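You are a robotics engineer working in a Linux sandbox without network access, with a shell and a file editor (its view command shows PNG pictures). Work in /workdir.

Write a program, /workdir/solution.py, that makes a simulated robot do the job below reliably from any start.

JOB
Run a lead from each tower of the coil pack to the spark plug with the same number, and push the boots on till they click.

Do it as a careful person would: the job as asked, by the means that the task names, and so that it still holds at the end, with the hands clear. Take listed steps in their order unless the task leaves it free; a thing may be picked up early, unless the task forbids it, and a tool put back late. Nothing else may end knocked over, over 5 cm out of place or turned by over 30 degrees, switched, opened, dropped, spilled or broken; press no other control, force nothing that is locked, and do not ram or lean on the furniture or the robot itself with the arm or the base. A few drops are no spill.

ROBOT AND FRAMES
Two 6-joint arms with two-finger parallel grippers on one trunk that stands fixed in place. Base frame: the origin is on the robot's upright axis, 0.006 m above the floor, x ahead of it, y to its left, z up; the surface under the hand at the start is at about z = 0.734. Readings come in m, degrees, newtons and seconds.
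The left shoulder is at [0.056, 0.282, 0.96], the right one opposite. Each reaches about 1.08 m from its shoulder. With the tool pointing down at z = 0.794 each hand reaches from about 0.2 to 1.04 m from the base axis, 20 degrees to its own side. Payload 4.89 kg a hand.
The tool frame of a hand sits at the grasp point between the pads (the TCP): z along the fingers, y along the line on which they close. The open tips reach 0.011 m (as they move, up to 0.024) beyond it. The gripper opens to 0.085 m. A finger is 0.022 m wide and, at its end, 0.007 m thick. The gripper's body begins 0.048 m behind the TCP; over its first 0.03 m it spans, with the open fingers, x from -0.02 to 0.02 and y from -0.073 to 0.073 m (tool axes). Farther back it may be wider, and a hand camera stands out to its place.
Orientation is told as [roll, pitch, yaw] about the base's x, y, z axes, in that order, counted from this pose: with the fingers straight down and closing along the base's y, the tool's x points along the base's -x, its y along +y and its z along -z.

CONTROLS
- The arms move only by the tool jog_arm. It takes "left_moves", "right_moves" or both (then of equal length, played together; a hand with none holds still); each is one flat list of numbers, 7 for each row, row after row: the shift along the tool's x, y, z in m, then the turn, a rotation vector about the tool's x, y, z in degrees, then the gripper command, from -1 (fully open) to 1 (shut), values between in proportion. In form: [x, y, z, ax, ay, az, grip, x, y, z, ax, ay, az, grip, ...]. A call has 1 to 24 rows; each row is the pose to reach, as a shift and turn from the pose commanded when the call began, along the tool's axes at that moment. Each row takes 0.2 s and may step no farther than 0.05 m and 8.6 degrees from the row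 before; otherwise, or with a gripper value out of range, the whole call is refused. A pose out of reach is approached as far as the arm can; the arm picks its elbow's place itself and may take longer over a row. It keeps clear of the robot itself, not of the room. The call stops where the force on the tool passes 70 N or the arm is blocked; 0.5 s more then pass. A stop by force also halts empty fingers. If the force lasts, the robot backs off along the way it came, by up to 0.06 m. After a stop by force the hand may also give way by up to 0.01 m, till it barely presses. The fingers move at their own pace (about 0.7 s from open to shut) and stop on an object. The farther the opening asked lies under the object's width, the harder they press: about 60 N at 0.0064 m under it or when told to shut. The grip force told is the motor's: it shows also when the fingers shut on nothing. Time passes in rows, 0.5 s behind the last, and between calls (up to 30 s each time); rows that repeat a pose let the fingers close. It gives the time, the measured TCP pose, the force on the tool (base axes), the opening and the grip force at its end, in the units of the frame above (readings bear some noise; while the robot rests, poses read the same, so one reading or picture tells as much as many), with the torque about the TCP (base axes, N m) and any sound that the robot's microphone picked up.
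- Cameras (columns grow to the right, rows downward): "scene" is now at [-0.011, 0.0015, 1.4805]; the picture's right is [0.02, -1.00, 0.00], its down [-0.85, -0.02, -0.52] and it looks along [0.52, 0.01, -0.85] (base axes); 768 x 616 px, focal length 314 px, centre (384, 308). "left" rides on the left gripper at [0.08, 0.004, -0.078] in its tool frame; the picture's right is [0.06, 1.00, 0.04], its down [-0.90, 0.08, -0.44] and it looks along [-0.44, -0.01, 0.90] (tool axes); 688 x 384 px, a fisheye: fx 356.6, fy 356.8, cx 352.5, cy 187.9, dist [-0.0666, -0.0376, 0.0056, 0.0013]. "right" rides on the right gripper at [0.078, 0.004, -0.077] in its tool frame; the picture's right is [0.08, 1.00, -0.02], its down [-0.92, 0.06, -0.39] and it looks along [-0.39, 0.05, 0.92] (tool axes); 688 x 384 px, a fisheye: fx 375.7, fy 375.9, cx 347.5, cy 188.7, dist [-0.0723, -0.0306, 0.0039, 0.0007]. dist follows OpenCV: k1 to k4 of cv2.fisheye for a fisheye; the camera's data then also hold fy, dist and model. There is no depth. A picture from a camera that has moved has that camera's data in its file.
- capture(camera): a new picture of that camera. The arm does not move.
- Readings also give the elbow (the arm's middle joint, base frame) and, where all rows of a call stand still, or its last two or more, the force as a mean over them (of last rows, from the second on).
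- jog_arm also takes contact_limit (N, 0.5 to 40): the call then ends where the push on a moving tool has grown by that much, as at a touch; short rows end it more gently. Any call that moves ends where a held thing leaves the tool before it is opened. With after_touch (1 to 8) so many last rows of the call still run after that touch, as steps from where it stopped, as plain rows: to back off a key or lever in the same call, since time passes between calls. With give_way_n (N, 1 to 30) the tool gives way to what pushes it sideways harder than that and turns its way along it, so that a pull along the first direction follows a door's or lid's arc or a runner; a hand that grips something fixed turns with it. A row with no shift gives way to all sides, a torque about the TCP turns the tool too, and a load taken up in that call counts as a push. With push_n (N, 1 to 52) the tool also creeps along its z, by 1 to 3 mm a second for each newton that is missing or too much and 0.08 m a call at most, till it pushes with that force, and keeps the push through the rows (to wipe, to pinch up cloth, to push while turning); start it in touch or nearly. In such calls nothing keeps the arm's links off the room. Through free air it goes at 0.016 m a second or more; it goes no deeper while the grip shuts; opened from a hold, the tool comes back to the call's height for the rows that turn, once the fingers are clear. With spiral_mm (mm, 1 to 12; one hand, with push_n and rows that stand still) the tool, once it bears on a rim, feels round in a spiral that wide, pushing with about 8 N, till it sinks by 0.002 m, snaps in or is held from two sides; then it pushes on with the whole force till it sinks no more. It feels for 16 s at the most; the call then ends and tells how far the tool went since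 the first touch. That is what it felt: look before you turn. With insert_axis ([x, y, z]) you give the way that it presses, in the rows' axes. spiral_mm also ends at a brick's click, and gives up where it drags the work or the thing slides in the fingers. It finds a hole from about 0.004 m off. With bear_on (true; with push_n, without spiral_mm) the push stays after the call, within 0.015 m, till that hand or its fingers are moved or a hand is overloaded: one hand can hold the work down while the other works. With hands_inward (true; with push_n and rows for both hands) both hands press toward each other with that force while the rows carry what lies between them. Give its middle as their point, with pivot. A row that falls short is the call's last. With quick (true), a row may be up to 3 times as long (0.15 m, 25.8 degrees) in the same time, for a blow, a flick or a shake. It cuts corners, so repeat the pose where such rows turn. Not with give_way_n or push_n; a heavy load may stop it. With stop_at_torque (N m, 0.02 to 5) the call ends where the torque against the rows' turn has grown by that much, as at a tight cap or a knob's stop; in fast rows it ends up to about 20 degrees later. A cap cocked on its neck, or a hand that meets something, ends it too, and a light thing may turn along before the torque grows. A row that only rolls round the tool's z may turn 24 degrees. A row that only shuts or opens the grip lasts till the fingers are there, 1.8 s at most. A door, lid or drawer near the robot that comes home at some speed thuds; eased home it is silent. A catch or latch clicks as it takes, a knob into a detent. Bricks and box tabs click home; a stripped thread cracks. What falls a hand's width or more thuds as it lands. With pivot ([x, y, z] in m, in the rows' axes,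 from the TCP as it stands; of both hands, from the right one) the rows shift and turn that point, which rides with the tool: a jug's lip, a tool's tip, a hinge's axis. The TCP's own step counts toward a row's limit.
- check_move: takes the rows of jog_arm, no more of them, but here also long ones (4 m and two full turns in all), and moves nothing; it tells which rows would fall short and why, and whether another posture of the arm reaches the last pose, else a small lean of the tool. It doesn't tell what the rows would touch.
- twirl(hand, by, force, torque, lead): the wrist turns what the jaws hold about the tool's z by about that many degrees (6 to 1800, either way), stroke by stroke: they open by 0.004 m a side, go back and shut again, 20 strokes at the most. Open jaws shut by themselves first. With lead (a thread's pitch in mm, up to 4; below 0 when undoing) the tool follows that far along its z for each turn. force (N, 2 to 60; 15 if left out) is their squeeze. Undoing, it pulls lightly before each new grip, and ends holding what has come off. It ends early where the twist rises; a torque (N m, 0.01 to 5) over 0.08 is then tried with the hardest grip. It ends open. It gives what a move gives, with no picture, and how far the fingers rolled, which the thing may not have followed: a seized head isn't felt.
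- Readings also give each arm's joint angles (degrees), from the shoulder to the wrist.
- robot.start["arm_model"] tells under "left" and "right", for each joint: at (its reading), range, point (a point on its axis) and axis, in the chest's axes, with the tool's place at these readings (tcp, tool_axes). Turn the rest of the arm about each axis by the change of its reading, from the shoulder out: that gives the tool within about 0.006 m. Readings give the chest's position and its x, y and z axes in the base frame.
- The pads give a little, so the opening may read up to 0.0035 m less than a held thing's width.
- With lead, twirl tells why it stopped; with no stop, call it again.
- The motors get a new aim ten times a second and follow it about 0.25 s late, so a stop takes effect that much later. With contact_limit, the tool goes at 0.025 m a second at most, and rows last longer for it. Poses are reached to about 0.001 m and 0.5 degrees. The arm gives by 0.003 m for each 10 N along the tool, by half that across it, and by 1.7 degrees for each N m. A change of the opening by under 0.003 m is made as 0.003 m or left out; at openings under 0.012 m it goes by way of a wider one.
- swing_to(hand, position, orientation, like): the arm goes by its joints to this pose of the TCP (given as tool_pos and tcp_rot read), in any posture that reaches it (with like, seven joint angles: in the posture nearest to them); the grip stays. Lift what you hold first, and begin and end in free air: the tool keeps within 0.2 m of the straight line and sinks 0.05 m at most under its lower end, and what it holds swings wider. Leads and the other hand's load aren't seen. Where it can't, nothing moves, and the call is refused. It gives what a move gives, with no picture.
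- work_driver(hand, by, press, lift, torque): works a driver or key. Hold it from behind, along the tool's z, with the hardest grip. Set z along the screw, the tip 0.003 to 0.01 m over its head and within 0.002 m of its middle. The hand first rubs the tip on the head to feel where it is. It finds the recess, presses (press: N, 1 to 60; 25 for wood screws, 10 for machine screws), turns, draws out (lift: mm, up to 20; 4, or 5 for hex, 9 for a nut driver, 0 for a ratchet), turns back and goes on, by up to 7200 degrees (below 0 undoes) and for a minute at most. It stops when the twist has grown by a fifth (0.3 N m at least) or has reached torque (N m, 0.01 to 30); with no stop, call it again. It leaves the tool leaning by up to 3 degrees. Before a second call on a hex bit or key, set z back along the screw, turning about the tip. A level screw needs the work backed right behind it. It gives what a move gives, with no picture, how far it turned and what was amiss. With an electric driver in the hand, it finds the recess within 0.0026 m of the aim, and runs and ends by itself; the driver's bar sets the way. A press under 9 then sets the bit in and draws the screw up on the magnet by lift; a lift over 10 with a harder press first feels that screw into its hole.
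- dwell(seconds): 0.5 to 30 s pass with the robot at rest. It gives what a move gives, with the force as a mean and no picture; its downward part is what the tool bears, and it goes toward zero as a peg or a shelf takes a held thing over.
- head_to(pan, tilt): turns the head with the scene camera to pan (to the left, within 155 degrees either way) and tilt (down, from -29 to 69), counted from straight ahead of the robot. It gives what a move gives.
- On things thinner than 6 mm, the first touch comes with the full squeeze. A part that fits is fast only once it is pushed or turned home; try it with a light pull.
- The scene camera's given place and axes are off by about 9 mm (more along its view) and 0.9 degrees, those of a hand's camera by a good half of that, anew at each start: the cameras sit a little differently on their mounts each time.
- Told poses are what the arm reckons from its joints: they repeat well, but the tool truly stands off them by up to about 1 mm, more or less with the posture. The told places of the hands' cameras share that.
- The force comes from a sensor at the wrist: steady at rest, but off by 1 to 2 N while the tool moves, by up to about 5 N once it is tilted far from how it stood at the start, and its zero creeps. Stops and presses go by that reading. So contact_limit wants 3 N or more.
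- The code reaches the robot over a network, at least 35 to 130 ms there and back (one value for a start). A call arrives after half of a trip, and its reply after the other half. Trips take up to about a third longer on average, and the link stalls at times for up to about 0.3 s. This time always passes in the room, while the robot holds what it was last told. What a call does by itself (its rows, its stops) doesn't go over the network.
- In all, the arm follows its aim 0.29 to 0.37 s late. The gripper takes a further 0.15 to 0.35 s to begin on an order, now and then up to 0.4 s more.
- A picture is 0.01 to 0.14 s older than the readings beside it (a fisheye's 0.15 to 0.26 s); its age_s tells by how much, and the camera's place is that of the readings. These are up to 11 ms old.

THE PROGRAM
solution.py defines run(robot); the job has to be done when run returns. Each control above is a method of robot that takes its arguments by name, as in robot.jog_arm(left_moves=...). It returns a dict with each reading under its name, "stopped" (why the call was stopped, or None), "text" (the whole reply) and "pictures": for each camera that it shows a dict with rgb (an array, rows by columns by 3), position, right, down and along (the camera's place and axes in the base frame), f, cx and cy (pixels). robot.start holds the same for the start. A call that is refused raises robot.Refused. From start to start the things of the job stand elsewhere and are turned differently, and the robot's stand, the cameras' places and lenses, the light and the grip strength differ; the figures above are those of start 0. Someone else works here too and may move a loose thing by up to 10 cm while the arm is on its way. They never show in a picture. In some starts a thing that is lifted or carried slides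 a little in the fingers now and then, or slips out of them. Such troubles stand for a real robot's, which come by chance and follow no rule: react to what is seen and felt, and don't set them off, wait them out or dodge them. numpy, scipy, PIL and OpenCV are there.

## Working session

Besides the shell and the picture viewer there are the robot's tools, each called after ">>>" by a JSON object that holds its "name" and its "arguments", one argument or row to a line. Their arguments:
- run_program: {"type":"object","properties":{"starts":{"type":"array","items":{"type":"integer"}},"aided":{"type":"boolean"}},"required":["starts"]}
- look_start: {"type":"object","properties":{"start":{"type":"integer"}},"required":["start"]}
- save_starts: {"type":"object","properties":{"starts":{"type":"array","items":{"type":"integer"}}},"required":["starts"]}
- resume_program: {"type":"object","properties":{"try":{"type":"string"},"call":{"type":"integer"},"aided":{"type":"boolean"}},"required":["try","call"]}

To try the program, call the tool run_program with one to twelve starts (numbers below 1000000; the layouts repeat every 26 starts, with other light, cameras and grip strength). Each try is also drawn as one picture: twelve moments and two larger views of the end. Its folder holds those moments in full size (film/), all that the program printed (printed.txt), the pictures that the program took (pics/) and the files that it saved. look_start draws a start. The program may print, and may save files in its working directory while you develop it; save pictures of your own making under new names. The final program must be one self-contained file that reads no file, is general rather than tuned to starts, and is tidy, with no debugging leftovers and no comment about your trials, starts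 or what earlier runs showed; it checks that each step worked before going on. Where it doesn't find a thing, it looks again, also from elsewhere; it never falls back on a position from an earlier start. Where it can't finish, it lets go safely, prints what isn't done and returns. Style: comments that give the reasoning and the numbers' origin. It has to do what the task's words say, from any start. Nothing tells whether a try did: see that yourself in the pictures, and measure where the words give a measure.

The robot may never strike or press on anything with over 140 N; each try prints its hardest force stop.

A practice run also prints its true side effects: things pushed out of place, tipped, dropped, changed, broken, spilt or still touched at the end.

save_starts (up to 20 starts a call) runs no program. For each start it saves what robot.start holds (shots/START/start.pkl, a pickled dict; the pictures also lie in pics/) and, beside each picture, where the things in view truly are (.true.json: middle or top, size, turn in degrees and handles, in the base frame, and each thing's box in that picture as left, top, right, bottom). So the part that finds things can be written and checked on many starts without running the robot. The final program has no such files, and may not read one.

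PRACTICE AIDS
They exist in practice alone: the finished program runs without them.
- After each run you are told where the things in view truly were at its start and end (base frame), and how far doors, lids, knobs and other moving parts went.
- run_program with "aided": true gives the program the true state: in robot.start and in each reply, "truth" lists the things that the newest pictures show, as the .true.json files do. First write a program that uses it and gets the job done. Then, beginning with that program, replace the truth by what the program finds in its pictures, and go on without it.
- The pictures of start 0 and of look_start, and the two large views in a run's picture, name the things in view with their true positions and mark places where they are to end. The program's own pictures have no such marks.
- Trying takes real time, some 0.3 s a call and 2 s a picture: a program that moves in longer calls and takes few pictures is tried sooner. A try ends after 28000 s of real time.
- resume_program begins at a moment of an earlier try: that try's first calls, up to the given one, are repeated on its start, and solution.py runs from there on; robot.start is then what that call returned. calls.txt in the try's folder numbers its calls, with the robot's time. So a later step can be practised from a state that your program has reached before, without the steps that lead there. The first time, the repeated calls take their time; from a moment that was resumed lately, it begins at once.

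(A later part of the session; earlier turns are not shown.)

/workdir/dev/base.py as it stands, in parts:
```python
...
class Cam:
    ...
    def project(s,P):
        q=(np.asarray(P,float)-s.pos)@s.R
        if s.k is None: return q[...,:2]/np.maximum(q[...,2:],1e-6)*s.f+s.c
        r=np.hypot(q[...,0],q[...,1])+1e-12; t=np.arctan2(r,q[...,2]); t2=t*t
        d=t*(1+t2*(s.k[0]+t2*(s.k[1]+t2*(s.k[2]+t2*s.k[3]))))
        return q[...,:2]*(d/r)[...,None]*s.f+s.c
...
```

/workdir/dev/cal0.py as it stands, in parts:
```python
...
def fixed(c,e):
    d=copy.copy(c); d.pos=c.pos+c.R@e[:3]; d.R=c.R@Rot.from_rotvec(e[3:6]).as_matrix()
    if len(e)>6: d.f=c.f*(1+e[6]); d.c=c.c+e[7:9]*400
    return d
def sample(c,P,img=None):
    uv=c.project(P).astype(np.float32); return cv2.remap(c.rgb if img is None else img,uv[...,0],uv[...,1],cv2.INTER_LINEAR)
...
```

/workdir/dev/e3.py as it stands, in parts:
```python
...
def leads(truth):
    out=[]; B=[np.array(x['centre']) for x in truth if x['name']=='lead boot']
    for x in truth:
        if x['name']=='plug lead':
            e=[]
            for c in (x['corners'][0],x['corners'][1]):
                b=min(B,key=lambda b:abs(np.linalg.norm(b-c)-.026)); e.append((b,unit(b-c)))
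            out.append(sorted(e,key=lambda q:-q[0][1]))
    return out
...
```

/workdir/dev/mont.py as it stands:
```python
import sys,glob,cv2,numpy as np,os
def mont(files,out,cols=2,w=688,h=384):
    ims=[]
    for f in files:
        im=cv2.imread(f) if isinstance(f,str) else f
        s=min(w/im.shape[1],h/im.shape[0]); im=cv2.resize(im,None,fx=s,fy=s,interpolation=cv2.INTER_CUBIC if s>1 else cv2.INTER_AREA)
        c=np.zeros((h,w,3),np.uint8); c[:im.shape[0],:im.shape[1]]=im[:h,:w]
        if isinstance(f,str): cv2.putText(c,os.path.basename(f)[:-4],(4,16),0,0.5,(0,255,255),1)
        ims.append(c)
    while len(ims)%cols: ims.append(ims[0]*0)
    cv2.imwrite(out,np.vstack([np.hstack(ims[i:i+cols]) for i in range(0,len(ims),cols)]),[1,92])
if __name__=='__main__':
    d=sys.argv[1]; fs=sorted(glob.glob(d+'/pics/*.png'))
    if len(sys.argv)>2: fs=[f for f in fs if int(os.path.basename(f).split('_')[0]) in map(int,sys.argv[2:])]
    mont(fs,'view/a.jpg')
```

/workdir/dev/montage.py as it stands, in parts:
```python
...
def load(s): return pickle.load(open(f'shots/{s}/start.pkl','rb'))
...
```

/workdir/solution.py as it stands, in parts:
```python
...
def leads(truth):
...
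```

```bash
cd /workdir; cat > dev/rough.py <<'E'
from cal0 import *
import json
def logrgb(im): return np.log(im.astype(np.float32)+12)
def find_row(cam,kind,zt):
    res=.004; X,Y=np.meshgrid(np.arange(.3,1.2,res),np.arange(-.8,.8,res),indexing='ij')
    L=logrgb(cv2.GaussianBlur(cam.rgb,(0,0),0.8)); 
    def layer(img,h): return sample(cam,np.stack([X,Y,X*0+zt+h],-1),img)
    def at(img,d): return cv2.warpAffine(img,np.float32([[1,0,d[1]/res],[0,1,d[0]/res]]),img.shape[::-1],flags=cv2.INTER_LINEAR|cv2.WARP_INVERSE_MAP,borderMode=cv2.BORDER_REPLICATE)
    light=L.mean(2)
    if kind=='plugs': pitch=.08; lab=layer(L[...,1]-L[...,2]-np.maximum(L[...,0]-L[...,1]-.2,0),.09); post=layer(L.min(2),.06)
    else: pitch=.04; lab=layer(light,.09); post=layer(light,.06)
    lab=cv2.blur(lab,(5,3))
    best=(-9,)
    for yaw in np.radians(np.arange(-40,41,2)):
        u=np.array([np.cos(yaw),np.sin(yaw)]); v=np.array([-u[1],u[0]])
        if kind=='plugs':
            one=lab-np.maximum(at(lab,v*.03),at(lab,-v*.03))
            p=at(post,-u*.033); one=one+.3*(p-np.maximum(at(p,v*.016),at(p,-v*.016)))
            f=[at(one,v*pitch*k) for k in (-1.5,-.5,.5,1.5)]
        else:
            one=np.minimum(at(lab,v*.02),at(lab,-v*.02))-.5*(lab+np.maximum(at(post,-u*.012+v*.02),at(post,-u*.012-v*.02)))
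            f=[at(one,v*pitch*k) for k in (-1,0,1)]
        s=.5*(np.min(f,0)+np.mean(f,0)); i=np.unravel_index(s.argmax(),s.shape)
        S=s if best[0]==-9 else np.maximum(S,s)
        if s[i]>best[0]: best=(s[i],X[i],Y[i],yaw)
    return best,S[np.hypot(X-best[1],Y-best[2])>.03].max()
if __name__=='__main__':
    out={}
    for s in range(66):
        d=pickle.load(open(f'shots/{s}/start.pkl','rb')); c=Cam(d['pictures']['scene'])
        (a,a2),(b,b2)=find_row(c,'plugs',.741),find_row(c,'towers',.741)
        u=np.array([np.cos(a[3]),np.sin(a[3])]); v=np.array([-u[1],u[0]]); dd=np.array(b[1:3])-a[1:3]
        print(s,'%.2f/%.2f %.2f/%.2f | %.3f %.3f %.0f %.0f | %.3f %.3f'%(a[0],a2,b[0],b2,a[1],a[2],np.degrees(a[3]),np.degrees(b[3]),dd@u,dd@v),end='\n' if s%2 else '   ||  ')
        out[s]=(a,b)
    pickle.dump(out,open('view/rough.pkl','wb'))
E
time python3 dev/rough.py
```

```text
0 0.64/0.28 0.72/0.72 | 0.524 0.080 0 0 | 0.180 -0.768   ||  1 0.53/0.25 0.71/0.68 | 0.692 0.076 -10 -12 | 0.190 -0.799
2 0.65/0.25 0.91/0.76 | 0.660 0.036 0 0 | 0.000 -0.316   ||  3 0.78/0.35 0.79/0.68 | 0.696 0.108 16 14 | -0.008 -0.318
4 0.63/0.25 0.79/0.73 | 0.700 0.044 -8 -8 | 0.000 -0.319   ||  5 0.40/0.19 0.82/0.68 | 0.620 -0.104 -12 -12 | 0.000 -0.327
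6 0.85/0.34 0.91/0.71 | 0.600 0.120 2 0 | -0.007 -0.320   ||  7 0.61/0.26 0.76/0.61 | 0.692 0.092 10 10 | 0.001 -0.317
8 0.46/0.19 0.78/0.74 | 0.640 0.112 8 6 | 0.000 -0.315   ||  9 0.76/0.34 0.79/0.70 | 0.556 0.192 2 0 | -0.003 -0.324
10 0.57/0.21 0.71/0.71 | 0.648 0.240 12 12 | 0.187 -0.833   ||  11 0.74/0.25 0.70/0.65 | 0.700 0.072 8 6 | 0.004 -0.320
12 0.69/0.28 0.79/0.75 | 0.652 0.060 -8 -8 | 0.000 -0.319   ||  13 0.49/0.21 0.76/0.65 | 0.692 0.012 -6 -8 | -0.002 -0.330
14 0.49/0.24 0.79/0.72 | 0.840 0.048 -2 -6 | -0.005 -0.308   ||  15 0.47/0.18 0.83/0.56 | 0.780 0.072 14 6 | -0.026 -0.319
16 0.53/0.23 0.69/0.65 | 0.636 0.096 6 8 | 0.196 -0.777   ||  17 0.64/0.27 0.81/0.71 | 0.772 0.060 2 0 | -0.003 -0.308
18 0.66/0.26 0.78/0.69 | 0.656 -0.068 -6 -6 | -0.011 -0.319   ||  19 0.61/0.22 0.72/0.72 | 0.660 0.088 6 8 | 0.197 -0.809
20 0.70/0.26 0.67/0.63 | 0.692 0.104 12 6 | -0.003 -0.322   ||  21 0.24/0.18 0.71/0.64 | 0.728 0.084 -10 -12 | -0.021 -0.341
22 0.55/0.23 0.75/0.75 | 0.612 0.180 6 4 | 0.186 -0.796   ||  23 0.56/0.23 0.80/0.77 | 0.620 0.016 -14 -12 | 0.017 -0.317
24 0.74/0.30 0.78/0.76 | 0.568 0.100 -2 0 | 0.199 -0.890   ||  25 0.62/0.25 0.52/0.50 | 0.760 0.072 36 36 | 0.019 -0.281
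26 0.69/0.29 0.71/0.70 | 0.504 0.084 0 0 | -0.004 -0.308   ||  27 0.68/0.29 0.75/0.75 | 0.672 0.056 -10 -12 | -0.012 -0.323
28 0.77/0.29 0.88/0.80 | 0.684 0.040 0 0 | -0.004 -0.316   ||  29 0.67/0.35 0.75/0.69 | 0.664 0.092 14 14 | -0.105 0.752
30 0.50/0.21 0.75/0.70 | 0.704 0.040 -6 -6 | -0.006 -0.322   ||  31 0.75/0.29 0.65/0.63 | 0.600 -0.116 -12 -12 | -0.002 -0.315
32 0.71/0.29 0.88/0.71 | 0.584 0.140 2 0 | -0.007 -0.316   ||  33 0.48/0.28 0.71/0.71 | 0.672 0.108 12 6 | 0.129 -0.952
34 0.68/0.28 0.70/0.69 | 0.628 0.100 8 8 | 0.182 -0.749   ||  35 0.62/0.26 0.68/0.65 | 0.552 0.188 2 0 | 0.001 -0.320
36 0.56/0.26 0.71/0.71 | 0.652 0.244 10 12 | 0.181 -0.792   ||  37 0.55/0.28 0.70/0.70 | 0.684 0.080 8 8 | -0.003 -0.307
38 0.56/0.26 0.78/0.77 | 0.608 0.040 -8 -6 | 0.003 -0.307   ||  39 0.55/0.24 0.74/0.67 | 0.704 0.024 -6 -8 | -0.002 -0.330
40 0.69/0.24 0.82/0.81 | 0.864 0.080 -2 0 | 0.150 -0.863   ||  41 0.62/0.26 0.71/0.70 | 0.768 0.084 8 10 | 0.174 -0.747
42 0.69/0.27 0.73/0.70 | 0.648 0.124 6 6 | -0.002 -0.322   ||  43 0.60/0.24 0.86/0.82 | 0.812 0.084 0 0 | 0.004 -0.316
44 0.70/0.29 0.74/0.69 | 0.652 -0.080 -8 -6 | 0.003 -0.311   ||  45 0.74/0.28 0.80/0.79 | 0.652 0.112 6 4 | -0.010 -0.321
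46 0.64/0.27 0.73/0.71 | 0.692 0.100 14 12 | -0.013 -0.318   ||  47 0.42/0.18 0.75/0.74 | 0.644 0.052 -14 -12 | 0.206 -0.761
48 0.66/0.25 0.87/0.79 | 0.620 0.172 4 2 | 0.002 -0.321   ||  49 0.53/0.23 0.76/0.67 | 0.608 0.032 -14 -12 | 0.007 -0.308
50 0.87/0.35 0.72/0.71 | 0.560 0.104 -4 -4 | 0.203 -0.776   ||  51 0.64/0.31 0.55/0.53 | 0.764 0.080 34 32 | -0.006 -0.324
52 0.56/0.22 0.82/0.73 | 0.532 0.072 0 0 | -0.012 -0.316   ||  53 0.59/0.24 0.79/0.77 | 0.652 0.076 -12 -10 | 0.212 -0.785
54 0.52/0.21 0.89/0.71 | 0.668 0.040 0 0 | -0.004 -0.308   ||  55 0.56/0.25 0.76/0.54 | 0.700 0.104 14 12 | -0.002 -0.321
56 0.79/0.33 0.83/0.77 | 0.692 0.044 -8 -10 | 0.000 -0.319   ||  57 0.62/0.24 0.87/0.73 | 0.620 -0.104 -12 -12 | -0.006 -0.320
58 0.71/0.27 0.77/0.77 | 0.596 0.132 0 0 | 0.200 -0.784   ||  59 0.67/0.27 0.73/0.63 | 0.700 0.112 12 8 | -0.007 -0.322
60 0.66/0.24 0.73/0.62 | 0.640 0.108 8 6 | 0.003 -0.324   ||  Traceback (most recent call last):
  File "/workdir/dev/rough.py", line 30, in <module>
    d=pickle.load(open(f'shots/{s}/start.pkl','rb')); c=Cam(d['pictures']['scene'])
                  ~~~~^^^^^^^^^^^^^^^^^^^^^^^^^^^^^
FileNotFoundError: [Errno 2] No such file or directory: 'shots/61/start.pkl'

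real	0m24.794s
user	0m22.898s
sys	0m0.936s
```

```bash
cd /workdir; cat > dev/rough2.py <<'E'
from rough import *
allb=[]
img=np.full((1000,1300,3),255,np.uint8)
def px(a,b): return (int(550-b*1000),int(300-a*1000))
for s in [s for s in range(66) if s!=61]:
    d=pickle.load(open(f'shots/{s}/start.pkl','rb')); c=Cam(d['pictures']['scene'])
    T=json.load(open(f'shots/{s}/pics/000_scene.true.json'))['things']
    B=[x for x in T if x['name']=='lead boot']; P=np.array([x['centre'] for x in B]); uv=np.array([[(x['box'][0]+x['box'][2])/2,(x['box'][1]+x['box'][3])/2] for x in B])
    e=least_squares(lambda e:np.r_[(fixed(c,e).project(P)-uv).ravel(),e*100],np.zeros(6),loss='soft_l1').x; c=fixed(c,e)
    zt=np.median([x['foot_top_z'][0] for x in B])
    a,_=find_row(c,'plugs',zt); u=np.array([np.cos(a[3]),np.sin(a[3])]); v=np.array([-u[1],u[0]]); f=lambda p:((np.array(p[:2])-a[1:3])@u,(np.array(p[:2])-a[1:3])@v)
    ch=[x for x in T if x['name']=='lead chart'][0]; cv2.circle(img,px(*f(ch['centre'])),3,(0,150,0),-1)
    yy=np.radians(ch['yaw'])-a[3]; q=np.array(f(ch['centre'])); e1=np.array([np.cos(yy),np.sin(yy)]); e2=np.array([-e1[1],e1[0]])
    cv2.polylines(img,[np.array([px(*(q+i*e1*ch['size'][0]/2+j*e2*ch['size'][1]/2)) for i,j in((1,1),(1,-1),(-1,-1),(-1,1))])],True,(150,220,150))
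    ls=[]
    for x in T:
        if x['name']=='plug lead':
            ls.append(np.linalg.norm(np.subtract(*x['corners'][:2])))
            for k in x['corners'][:2]:
                b=min(P,key=lambda b:abs(np.linalg.norm(b-k)-.026))
                if abs(np.linalg.norm(b-k)-.026)<.004: cv2.line(img,px(*f(k)),px(*f(2*b-k)),(0,0,255) if b[2]-zt>.013 else (255,0,0) if ls[-1]<.4 else (0,0,0),2)
                if f(b)[0]>-.07 or b[2]-zt>.013: cv2.putText(img,str(s),px(*f(2*b-k)),0,.4,(0,0,0))
    if s%26 in(0,3,12): print(s,np.round(ls,2),np.round([f(p) for p in P[:4]],2).tolist(),B[0]['size'],ch['size'])
cv2.rectangle(img,px(0,.16),px(.11,-.16),(0,0,150)); cv2.rectangle(img,px(0,-.24),px(.04,-.40),(0,0,150))
cv2.imwrite('view/a.png',img[0:720])
E
python3 dev/rough2.py
```

```text
0 [0.47 0.48 0.47 0.31] [[-0.29, 0.07], [-0.24, -0.44], [-0.18, 0.13], [-0.11, -0.4]] [0.018, 0.018, 0.054] [0.4, 0.183, 0.253]Traceback (most recent call last):
  File "/workdir/dev/rough2.py", line 12, in <module>
    ch=[x for x in T if x['name']=='lead chart'][0]; cv2.circle(img,px(*f(ch['centre'])),3,(0,150,0),-1)
       ~~~~~~~~~~~~~~~~~~~~~~~~~~~~~~~~~~~~~~~~~^^^
IndexError: list index out of range
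```

View /workdir/view/a.png

```text
The path /workdir/view/a.png does not exist. Please provide a valid path.
```

```bash
cd /workdir; sed -i "s/ch=\[x for x in T if x\['name'\]=='lead chart'\]\[0\]/ch=([x for x in T if x['name']=='lead chart']+[dict(centre=[5,5],yaw=0,size=[0,0])])[0]/" dev/rough2.py; python3 dev/rough2.py
```

```text
0 [0.47 0.48 0.47 0.31] [[-0.29, 0.07], [-0.24, -0.44], [-0.18, 0.13], [-0.11, -0.4]] [0.018, 0.018, 0.054] [0.4, 0.183, 0.253]
3 [0.   0.48 0.46 0.32] [[-0.26, 0.13], [-0.31, -0.39], [-0.22, 0.19], [-0.21, -0.34]] [0.018, 0.018, 0.054] [0, 0]Traceback (most recent call last):
  File "/workdir/dev/rough2.py", line 8, in <module>
    B=[x for x in T if x['name']=='lead boot']; P=np.array([x['centre'] for x in B]); uv=np.array([[(x['box'][0]+x['box'][2])/2,(x['box'][1]+x['box'][3])/2] for x in B])
                                                                                                     ~^^^^^^^
KeyError: 'box'
```

View /workdir/view/a.png

```text
The path /workdir/view/a.png does not exist. Please provide a valid path.
```

```bash
cd /workdir; sed -i "s/if x\['name'\]=='lead boot'\]/if x['name']=='lead boot' and 'box' in x]/; s/x\['corners'\]\[:2\]/x['corners'][::2]/g" dev/rough2.py; python3 dev/rough2.py && echo ok
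```

```text
0 [0.47 0.48 0.47 0.31] [[-0.29, 0.07], [-0.24, -0.44], [-0.18, 0.13], [-0.11, -0.4]] [0.018, 0.018, 0.054] [0.4, 0.183, 0.253]
3 [0.47 0.48 0.46 0.32] [[-0.26, 0.13], [-0.31, -0.39], [-0.22, 0.19], [-0.21, -0.34]] [0.018, 0.018, 0.054] [0, 0]
12 [0.47 0.47 0.47 0.31] [[-0.23, 0.2], [-0.24, -0.33], [-0.04, 0.01], [-0.14, -0.49]] [0.018, 0.018, 0.053] [0.445, 0.204, 0.281]
26 [0.47 0.48 0.47 0.31] [[-0.31, 0.07], [-0.24, -0.45], [-0.18, 0.13], [-0.11, -0.4]] [0.018, 0.018, 0.054] [0.4, 0.183, 0.253]
29 [0.47 0.48 0.46 0.32] [[-0.26, 0.12], [-0.31, -0.4], [-0.22, 0.19], [-0.21, -0.34]] [0.018, 0.018, 0.054] [0, 0]
38 [0.48 0.47 0.48 0.31] [[-0.22, 0.21], [-0.25, -0.32], [-0.04, 0.02], [-0.15, -0.5]] [0.018, 0.018, 0.053] [0.445, 0.204, 0.281]
52 [0.47 0.48 0.47 0.31] [[-0.3, 0.08], [-0.26, -0.44], [-0.19, 0.13], [-0.13, -0.39]] [0.018, 0.018, 0.054] [0.4, 0.183, 0.253]
55 [0.47 0.48 0.46 0.32] [[-0.26, 0.13], [-0.31, -0.39], [-0.22, 0.19], [-0.21, -0.34]] [0.018, 0.018, 0.054] [0, 0]
64 [0.48 0.47 0.48 0.31] [[-0.22, 0.21], [-0.26, -0.31], [-0.04, 0.02], [-0.17, -0.49]] [0.018, 0.018, 0.053] [0.445, 0.204, 0.281]
ok
```

View /workdir/view/a.png

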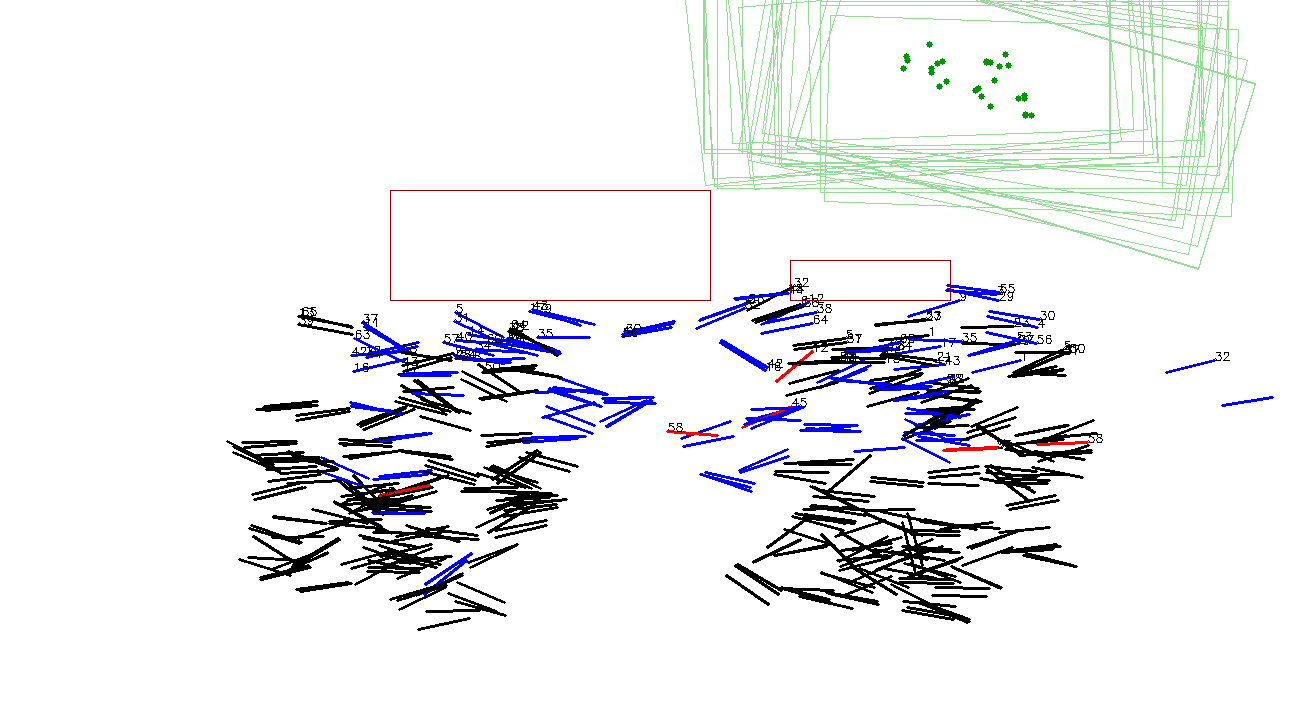

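```bash
cd /workdir; ls runs/005_start0/pics/*.png | xargs -n1 basename | tr '\n' ' '; python3 - <<'E'
import sys,glob; sys.path.insert(0,'dev')
from mont import *
fs=sorted(glob.glob('runs/005_start0/pics/*.png'))[3:]
print(len(fs))
mont([fs[i] for i in (18,19,20,23,24,26,29,30)],'view/a.jpg')
E
```

```text
000_left.png 000_right.png 000_scene.png 005_left.png 006_right.png 009_left.png 010_right.png 014_scene.png 015_left.png 019_scene.png 020_left.png 021_right.png 022_scene.png 053_left.png 056_left.png 059_left.png 090_right.png 093_right.png 096_right.png 097_scene.png 103_left.png 104_right.png 108_left.png 109_right.png 113_scene.png 114_left.png 118_scene.png 119_left.png 120_right.png 121_scene.png 157_left.png 161_left.png 163_left.png 199_right.png 202_right.png 204_right.png 205_scene.png 34
```

View /workdir/view/a.jpg

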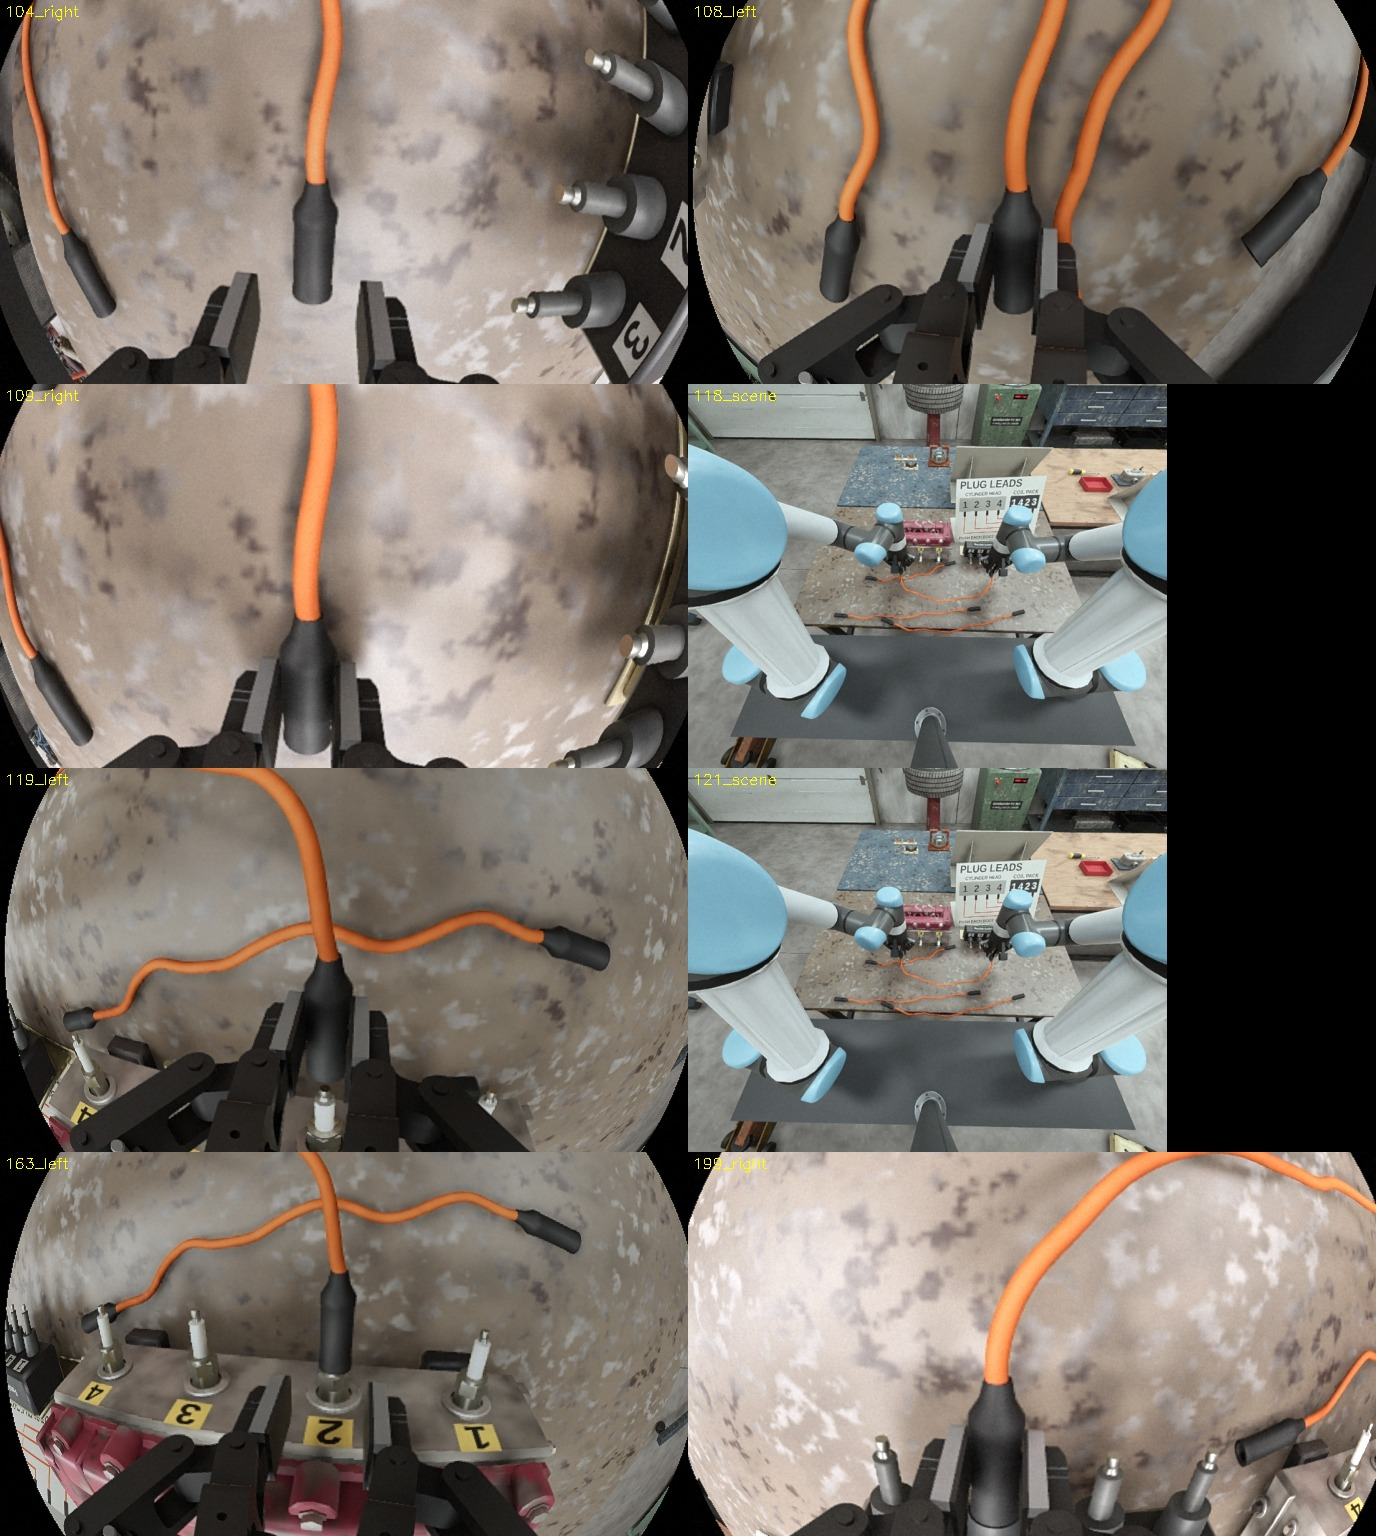

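```bash
cd /workdir; mkdir -p parts; cat > parts/10_head.py <<'E'
"""Fit the four plug leads between the coil pack and the spark plugs.

Outline
  1. The head camera finds the engine roughly. That fixes the "bench frame", in which all else is
     reckoned: origin on the bench under the middle of the cylinder head's front face, x into that
     face (the way a boot is pushed), y to the left, z up. Lengths are in m, angles in degrees.
  2. Both hand cameras are calibrated on the bench's stains. They then measure and read the number
     labels, which give the places of the plugs and towers (both called "posts" below).
  3. Round by round the hand cameras survey the leads. A boot that the fingers can't get at is
     first moved to a free place. Then each hand takes one boot of a lead, a light pull proves that
     they belong together, and both boots are pushed on till they click and tried with a light pull.
"""
import copy
import itertools

import cv2
import numpy as np
from scipy import ndimage, sparse
from scipy.optimize import least_squares, linear_sum_assignment
from scipy.sparse.csgraph import dijkstra
from scipy.spatial import cKDTree
from scipy.spatial.transform import Rotation

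HANDS = ("left", "right")           # the left hand serves the plugs, the right hand the towers
SIDE = {"left": 1, "right": -1}
POST_NAME = {"left": "plug", "right": "tower"}
X, Y, Z = np.eye(3)

# Sizes of the parts, measured in calibrated close-up pictures. Places are always found anew.
ROW_MIDDLE = {"left": 0.0, "right": -0.32}      # y of the middle of each row of posts
ROW_PITCH = {"left": 0.08, "right": 0.04}
LABEL_SIZE = {"left": (0.024, 0.024), "right": (0.022, 0.020)}
LABEL_OVER_POST = {"left": 0.031, "right": 0.0275}
POST_HEIGHT = 0.060
POST_TIP = 0.049                    # a post's tip stands this far out of the labelled face
POST_SEAT = 0.0195                  # and the mouth of a seated boot this far
CABLE_RADIUS = 0.0035
BOOT_RADIUS = 0.009
BOOT_HALF = 0.027                   # half a boot's length

# The gripper, from the robot's description.
FULL_OPEN = 0.085
FINGER_HALF_WIDTH = 0.011
FINGER_THICKNESS = 0.007
TOOL_DOWN = np.diag([-1.0, 1.0, -1.0])


class GiveUp(Exception):
    """The job can't be carried on."""


# ---------------------------------------------------------------------------------------------
# Geometry and cameras
# ---------------------------------------------------------------------------------------------

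def norm(v):
    return np.linalg.norm(v, axis=-1)


def unit(v):
    return np.asarray(v, float) / (norm(v)[..., None] + 1e-12)


def turn(roll=0.0, pitch=0.0, yaw=0.0):
    return Rotation.from_euler("xyz", [roll, pitch, yaw], degrees=True).as_matrix()


def tool_axes(roll=0.0, pitch=0.0, yaw=0.0):
    """The tool's axes as columns. At yaw 0 its -x points ahead and its camera is behind it."""
    return turn(roll, pitch, yaw) @ TOOL_DOWN


def heading(v):
    return np.degrees(np.arctan2(v[1], v[0]))


def wrap(angle):
    return (angle + 180.0) % 360.0 - 180.0


def level_grid(xs, ys, z):
    gx, gy = np.meshgrid(xs, ys, indexing="ij")
    return np.stack([gx, gy, np.full_like(gx, z)], -1)


def peak(score):
    """Height and place (row, column, between pixels) of a map's maximum; 0 if that is on its rim."""
    r, c = np.unravel_index(score.argmax(), score.shape)
    if not (0 < r < score.shape[0] - 1 and 0 < c < score.shape[1] - 1):
        return 0.0, np.array([r, c], float)
    shift = [0.5 * (a - b) / min(a - 2 * m + b, -1e-9)
             for a, m, b in (score[r - 1:r + 2, c], score[r, c - 1:c + 2])]
    return score[r, c], np.array([r, c]) + shift


class Camera:
    """A picture with its lens and its pose (axes: right, down, along, as columns)."""

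    def __init__(self, name, data):
        self.name = name
        self.rgb = np.asarray(data["rgb"])
        self.pos = np.array(data["position"], float)
        u, _, vt = np.linalg.svd(np.array([data["right"], data["down"], data["along"]], float).T)
        self.axes = u @ vt
        self.focal = np.array([data["f"], data.get("fy", data["f"])])
        self.centre = np.array([data["cx"], data["cy"]])
        self.dist = np.array(data["dist"], float) if data.get("model") == "fisheye" else None

    def remounted(self, error):
        """The same picture from a camera shifted and turned (radians) along its own axes."""
        other = copy.copy(self)
        other.pos = self.pos + self.axes @ error[:3]
        other.axes = self.axes @ Rotation.from_rotvec(error[3:]).as_matrix()
        return other

    def in_frame(self, origin, axes):
        other = copy.copy(self)
        other.pos = (self.pos - origin) @ axes
        other.axes = axes.T @ self.axes
        return other

    def _stretch(self, angle):
        k, a2 = self.dist, angle * angle
        return 1 + a2 * (k[0] + a2 * (k[1] + a2 * (k[2] + a2 * k[3])))

    def project(self, points):
        q = (np.asarray(points, float) - self.pos) @ self.axes
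        if self.dist is None:
            return q[..., :2] / np.maximum(q[..., 2:], 1e-3) * self.focal + self.centre
        radius = norm(q[..., :2]) + 1e-12
        angle = np.arctan2(radius, q[..., 2])
        # Past the picture's rim (1.15 rad) the lens polynomial would fold back, so it is held.
        scale = angle * self._stretch(np.minimum(angle, 1.15)) / radius
        return q[..., :2] * scale[..., None] * self.focal + self.centre

    def sample(self, image, points):
        """The values of an image of this camera's size where the given points appear."""
        return read_pixels(image, self.project(points))


def read_pixels(image, pixels):
    """Interpolated values at an array of pixels (column, row); zero outside the image."""
    flat = pixels.reshape(-1, pixels.shape[-2], 2).astype(np.float32)
    values = cv2.remap(image, flat, None, cv2.INTER_LINEAR)
    return values.reshape(pixels.shape[:-1] + image.shape[2:])


def finger_reach(opening):
    """How far the tips stand beyond the TCP: they swing on 57 mm links from 0.011 to 0.024."""
    return np.sqrt(0.057 ** 2 - (opening / 2 - 0.006) ** 2) - 0.033


def gripper_boxes(opening):
    """The gripper as boxes (low corner, high corner) in tool axes: pads, links and body."""
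    tip, gap = finger_reach(opening), opening / 2
    knuckle = 0.063 + 0.12 * opening
    middle = (gap + 0.033 + knuckle) / 2
    half = [(FINGER_HALF_WIDTH, gap, gap + FINGER_THICKNESS, tip - 0.038, tip),
            (0.008, gap, gap + 0.014, tip - 0.038, tip - 0.012),
            (0.020, min(gap, 0.03), gap + 0.033, tip - 0.055, tip - 0.038),
            (0.020, 0.005, middle, tip - 0.070, tip - 0.055),
            (0.020, 0.0, knuckle, -0.090, tip - 0.070)]
    boxes = [((-0.040, -0.045, -0.200), (0.040, 0.045, -0.070))]
    for x, y0, y1, z0, z1 in half:
        boxes += [((-x, y0, z0), (x, y1, z1)), ((-x, -y1, z0), (x, -y0, z1))]
    return np.array(boxes)


def box_points(low, high, step):
    """Points spread through a box, its corners included."""
    ticks = [np.linspace(a, b, int(np.ceil((b - a) / step)) + 1) for a, b in zip(low, high)]
    return np.stack(np.meshgrid(*ticks), -1).reshape(-1, 3)


E
cat > parts/20_rig.py <<'E'
# ---------------------------------------------------------------------------------------------
# The robot, seen from the bench frame
# ---------------------------------------------------------------------------------------------

class Rig:
    MAX_ROWS = 24

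    def __init__(self, robot):
        self.robot = robot
        self.reply = robot.start
        self.origin, self.axes = np.zeros(3), np.eye(3)     # the bench frame in the base frame
        self.opening = {hand: FULL_OPEN for hand in HANDS}  # as commanded
        self.mount_error = {name: np.zeros(6) for name in HANDS + ("scene",)}
        self.told_mount = {
            hand: Camera(hand, robot.start["pictures"][hand]).in_frame(*self.pose(hand))
            for hand in HANDS}

    def shift_frame(self, origin, yaw):
        """Move the working frame to a place and heading given in the present one."""
        self.origin = self.origin + self.axes @ origin
        self.axes = self.axes @ turn(yaw=yaw)

    def pose(self, hand):
        position = (np.array(self.reply[hand + "_tool_pos"]) - self.origin) @ self.axes
        return position, self.axes.T @ tool_axes(*self.reply[hand + "_tcp_rot"])

    def force(self, hand):
        return np.array(self.reply[hand + "_ft_force"]) @ self.axes

    def width(self, hand):
        return self.reply[hand + "_grip_width"]

    def mount(self, hand):
        """The hand's camera in tool axes."""
        return self.told_mount[hand].remounted(self.mount_error[hand])

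    def raw_picture(self, name):
        return Camera(name, self.robot.capture(camera=name)["pictures"][name])

    def corrected(self, raw):
        return raw.remounted(self.mount_error[raw.name]).in_frame(self.origin, self.axes)

    def picture(self, name):
        return self.corrected(self.raw_picture(name))

    def rest(self, seconds=0.5):
        self.reply = self.robot.dwell(seconds=seconds)

    def _as_moves(self, rows):
        return {hand + "_moves": [float(value) for row in hand_rows
                                  for value in (*row, 1 - 2 * self.opening[hand] / FULL_OPEN)]
                for hand, hand_rows in rows.items()}

    def jog(self, rows, **options):
        """Play rows of (shift, turn) for each hand named; True if nothing stopped them."""
        self.reply = self.robot.jog_arm(**self._as_moves(rows), **options)
        return not self.reply["stopped"]

    def _way_to(self, hand, goal):
        position, axes = self.pose(hand)
        twist = Rotation.from_matrix(axes.T @ goal[1]).as_rotvec(degrees=True)
        return np.r_[(goal[0] - position) @ axes, twist]

    def move(self, goals, step=0.04, settle=0, **options):
        """Move the hands together in straight lines to {hand: (position, axes)}.

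        `step` is the longest row; turns are slowed in proportion, down to 3 degrees a row.
        `settle` rows at rest follow. True if nothing stopped the move.
        """
        step_turn = np.clip(step * 300, 3.0, 8.0)
        left_over = None
        while True:
            ways = {hand: self._way_to(hand, goal) for hand, goal in goals.items()}
            count = max(1, *(int(np.ceil(max(norm(way[:3]) / step, norm(way[3:]) / step_turn)))
                             for way in ways.values()))
            if left_over is not None and count >= left_over:
                return False        # no nearer than before the last call: out of reach
            shares = np.minimum(np.arange(1, count + settle + 1) / count, 1)[:self.MAX_ROWS]
            if not self.jog({hand: np.outer(shares, way) for hand, way in ways.items()}, **options):
                return False
            if count <= self.MAX_ROWS:
                return True
            left_over = count

    def set_opening(self, openings):
        self.opening.update(openings)
        self.jog({hand: np.zeros((2, 6)) for hand in openings})

    def viewing_pose(self, hand, eye, tilt, yaw):
        """The tool pose that puts the camera at `eye`, looking `tilt` up from straight down."""
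        mount = self.mount(hand)
        own_tilt = np.degrees(np.arctan2(-mount.axes[0, 2], mount.axes[2, 2]))
        axes = tool_axes(pitch=own_tilt - tilt, yaw=yaw)
        return np.asarray(eye) - axes @ mount.pos, axes

    def look(self, views):
        """Raw pictures from {hand: (eye, tilt, yaw)}."""
        # Pictures are up to 0.26 s old, so two rows at rest come before them.
        self.move({hand: self.viewing_pose(hand, *view) for hand, view in views.items()}, settle=2)
        return [self.raw_picture(hand) for hand in views]

    def clear_view(self, hand, opening):
        """1 where the hand's camera sees past its own fingers and inside its picture circle."""
        mount = self.mount(hand)
        rows, columns = np.indices(mount.rgb.shape[:2])
        radius = norm((np.stack([columns, rows], -1) - mount.centre) / mount.focal)
        mask = (radius < 0.88).astype(np.uint8)
        for low, high in gripper_boxes(opening)[1:]:
            pixels = mount.project(box_points(low - 0.002, high + 0.002, 0.01))
            cv2.fillConvexPoly(mask, cv2.convexHull(pixels.astype(np.int32)), 0)
        return mask.astype(np.float32)


E
cat > parts/30_engine.py <<'E'
# ---------------------------------------------------------------------------------------------
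# Finding the engine, calibrating the hand cameras, reading the labels
# ---------------------------------------------------------------------------------------------

BENCH_GUESS = 0.74      # base z of the bench to within about 1 cm; the calibration measures it


def log_colours(rgb, blur):
    """In logarithms, differences between pixels depend neither on exposure nor on colour cast."""
    return np.log(cv2.GaussianBlur(rgb.astype(np.float32), (0, 0), blur) + 12)


def find_engine(camera):
    """(score, origin, yaw) of the bench frame, from the head camera, good to about 2 cm.

    Every place and heading is tried against the pattern of four yellow labels over white plugs,
    with four white labels on black beside them. The true place scores over 0.3.
    """
    cell = 0.004
    xs, ys = np.arange(0.3, 1.3, cell), np.arange(-0.9, 0.8, cell)
    red, green, blue = np.moveaxis(log_colours(camera.rgb, 0.8), -1, 0)

    def layer(image, height):
        return camera.sample(image, level_grid(xs, ys, BENCH_GUESS + height))

    def at(image, offset):
        shift = np.float32([[1, 0, offset[1] / cell], [0, 1, offset[0] / cell]])
        return cv2.warpAffine(image, shift, image.shape[::-1], borderMode=cv2.BORDER_REPLICATE,
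                              flags=cv2.INTER_LINEAR | cv2.WARP_INVERSE_MAP)

    def beside(image, offset):
        return at(image, offset), at(image, -offset)

    def all_of(maps):
        return (np.min(maps, 0) + np.mean(maps, 0)) / 2

    label_height = POST_HEIGHT + LABEL_OVER_POST["left"]
    grey = (red + green + blue) / 3
    yellow = cv2.blur(layer(green - blue - np.maximum(red - green - 0.2, 0), label_height), (5, 3))
    white = layer(np.minimum(np.minimum(red, green), blue), POST_HEIGHT)
    upper, lower = cv2.blur(layer(grey, label_height), (5, 3)), layer(grey, POST_HEIGHT)
    best = (-np.inf, None, None)
    for yaw in range(-54, 55, 2):
        ahead, left = turn(yaw=yaw).T[:2]
        plug = white - np.maximum(*beside(white, 0.016 * left))
        label = yellow - np.maximum(*beside(yellow, 0.03 * left)) + 0.3 * at(plug, -0.033 * ahead)
        plugs = all_of([at(label, k * ROW_PITCH["left"] * left) for k in (-1.5, -0.5, 0.5, 1.5)])
        tower = at(np.maximum(*beside(lower, 0.02 * left)), -0.012 * ahead)
        gap = np.minimum(*beside(upper, 0.02 * left)) - (upper + tower) / 2
        towers = all_of([at(gap, k * ROW_PITCH["right"] * left) for k in (-1, 0, 1)])
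        # The camera's own error lets the coil pack appear up to 2 cm off beside the head.
        towers = at(cv2.dilate(towers, np.ones((11, 11))), ROW_MIDDLE["right"] * left)
        score = np.sqrt(np.maximum(plugs, 0) * np.maximum(towers, 0))
        i, j = np.unravel_index(score.argmax(), score.shape)
        if score[i, j] > best[0]:
            best = (score[i, j], np.array([xs[i], ys[j], BENCH_GUESS]), yaw)
    return best


def match_stains(cameras, clear, height, cell, search):
    """Pairs (camera, bench point, other camera, bench point) that show the same stain."""
    half = 12
    grid = level_grid(np.arange(-0.44, 0.02, cell), np.arange(-0.8, 0.5, cell), height)
    flats, quality = [], []
    for camera in cameras:
        pixels = camera.project(grid)
        colours = read_pixels(log_colours(camera.rgb, 0.6), pixels)
        grey, redness = colours.mean(-1), colours[..., 0] - colours[..., 1]
        distance = norm(grid - camera.pos)
        # Use only bare bench (not dark, not orange), seen at less than 60 degrees' slant.
        bare = (read_pixels(clear[camera.name], pixels) > 0.99) & (camera.pos[2] > distance / 2)
        if bare.any():
            bare &= (grey > np.median(grey[bare]) - 0.7) & (redness < np.median(redness[bare]) + 0.3)
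        bare = cv2.erode(bare.astype(np.uint8), np.ones((2 * half + 5,) * 2), borderValue=0)
        flats.append(cv2.GaussianBlur(grey, (0, 0), 0.8) - cv2.GaussianBlur(grey, (0, 0), 6))
        quality.append((bare / distance).astype(np.float32))
    pairs, wide = [], half + search
    for r in range(wide, grid.shape[0] - wide, half):
        for c in range(wide, grid.shape[1] - wide, half):
            here = np.array([q[r, c] for q in quality])
            nearest = here.argmax()
            patch = flats[nearest][r - half:r + half + 1, c - half:c + half + 1]
            for other in np.flatnonzero(here):
                if other != nearest:
                    area = flats[other][r - wide:r + wide + 1, c - wide:c + wide + 1]
                    likeness, place = peak(cv2.matchTemplate(area, patch, cv2.TM_CCOEFF_NORMED))
                    if likeness > 0.7:
                        shift = np.r_[(place - search) * cell, 0]
                        pairs.append((nearest, grid[r, c], other, grid[r, c] + shift))
    return [np.array(column) for column in zip(*pairs)]


def calibrate(rig, raws):
    """Find how both hand cameras truly sit, and the bench's height; return points of bare bench.

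    The told mounts are off by several mm, more than a boot forgives. A stain must lie at one place
    in all pictures; with the hands turned and tilted between them, that fixes all 13 unknowns.
    """
    clear = {hand: rig.clear_view(hand, FULL_OPEN) for hand in HANDS}
    told = [raw.in_frame(rig.origin, rig.axes) for raw in raws]

    def cameras_for(unknowns):
        errors = dict(zip(HANDS, unknowns[:12].reshape(2, 6)))
        return [camera.remounted(errors[camera.name]) for camera in told]

    def poses_for(unknowns):
        cameras = cameras_for(unknowns)
        return np.array([c.pos for c in cameras]), np.array([c.axes for c in cameras])

    def landing_points(unknowns, sights):
        places, axes = poses_for(unknowns)
        points = []
        for index, own_rays in sights:
            rays = np.einsum("nij,nj->ni", axes[index], own_rays)
            points.append(places[index] + rays * (unknowns[12] - places[index, 2:]) / rays[:, 2:])
        return points

    def misfit(unknowns, sights):
        first, second = landing_points(unknowns, sights)
        return np.r_[(first - second)[:, :2].ravel() / 0.0004, unknowns / 0.01]

    unknowns = np.zeros(13)
    for cell, search in ((0.002, 16), (0.001, 4)):
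        pairs = match_stains(cameras_for(unknowns), clear, unknowns[12], cell, search)
        if not pairs:
            return None
        places, axes = poses_for(unknowns)
        sights = [(index, np.einsum("nij,ni->nj", axes[index], points - places[index]))
                  for index, points in (pairs[:2], pairs[2:])]
        for loss in ("soft_l1", "cauchy"):
            unknowns = least_squares(misfit, unknowns, args=(sights,), loss=loss, x_scale=0.01,
                                     max_nfev=25).x
    first, second = landing_points(unknowns, sights)
    agree = norm(first - second) < 0.001
    if agree.sum() < 300 or agree.mean() < 0.6:
        return None
    rig.mount_error.update(zip(HANDS, unknowns[:12].reshape(2, 6)))
    bench = rig.origin + first[agree] @ rig.axes.T
    rig.shift_frame(unknowns[12] * Z, 0.0)
    return bench


E
cat > dev/e4.py <<'E'
import pickle,time
def survey_views():
    out=[]
    for k,y in enumerate((0.22,0.05,-0.12)):
        for j,x in list(enumerate((-0.07,-0.16,-0.30)))[::(1,-1)[k%2]]:
            yy=y+(0,.04,-.02)[j]
            out.append({'left':((x,yy,0.29),10,90),'right':((x,yy-0.43,0.29),10,-90)})
    return out
def run(robot):
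    t=time.time(); rig=Rig(robot)
    rig.move({h:(np.array([.45,.42*SIDE[h],1.15]),tool_axes()) for h in HANDS})
    o=robot.capture(camera='scene'); truth=o['truth']
    s,o,yaw=find_engine(Camera('scene',o['pictures']['scene'])); print(s,o,yaw); rig.shift_frame(o,yaw)
    V=[]
    for x,z,tilt,dy in ((-.12,.31,33,0.0),(-.17,.26,50,.05),(-.21,.21,63,-.04),(-.25,.17,10,0.08)):
        V.append({h:((x,ROW_MIDDLE[h]+dy*SIDE[h]*(1 if h=='left' else .5),z),tilt,0) for h in HANDS})
    V.append({h:((-.2,-.15+.33*SIDE[h],.19),25,-45*SIDE[h]) for h in HANDS})
    V.append({h:((-.2,-.15+.25*SIDE[h],.19),35,90*SIDE[h]) for h in HANDS})
    raws=[]
    for v in V+survey_views():
        raws+=rig.look(v)
        e=[norm(rig.pose(h)[0]-rig.viewing_pose(h,*v[h])[0]) for h in v]
        if rig.reply['stopped'] or max(e)>.004: print(len(raws)//2,np.round(e,3),rig.reply['stopped'])
    pickle.dump(dict(raws=[r.__dict__ for r in raws],origin=rig.origin,axes=rig.axes,start=robot.start,truth=truth),open('data.pkl','wb'))
    t1=time.time(); b=calibrate(rig,raws); print(None if b is None else len(b),rig.origin[2].round(4),np.median([x['foot_top_z'][0] for x in truth if x['name']=='lead boot']),round(t1-t),round(time.time()-t1))
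E
cat parts/[123]0*.py dev/e4.py > solution.py
```

```text
(no output)
```

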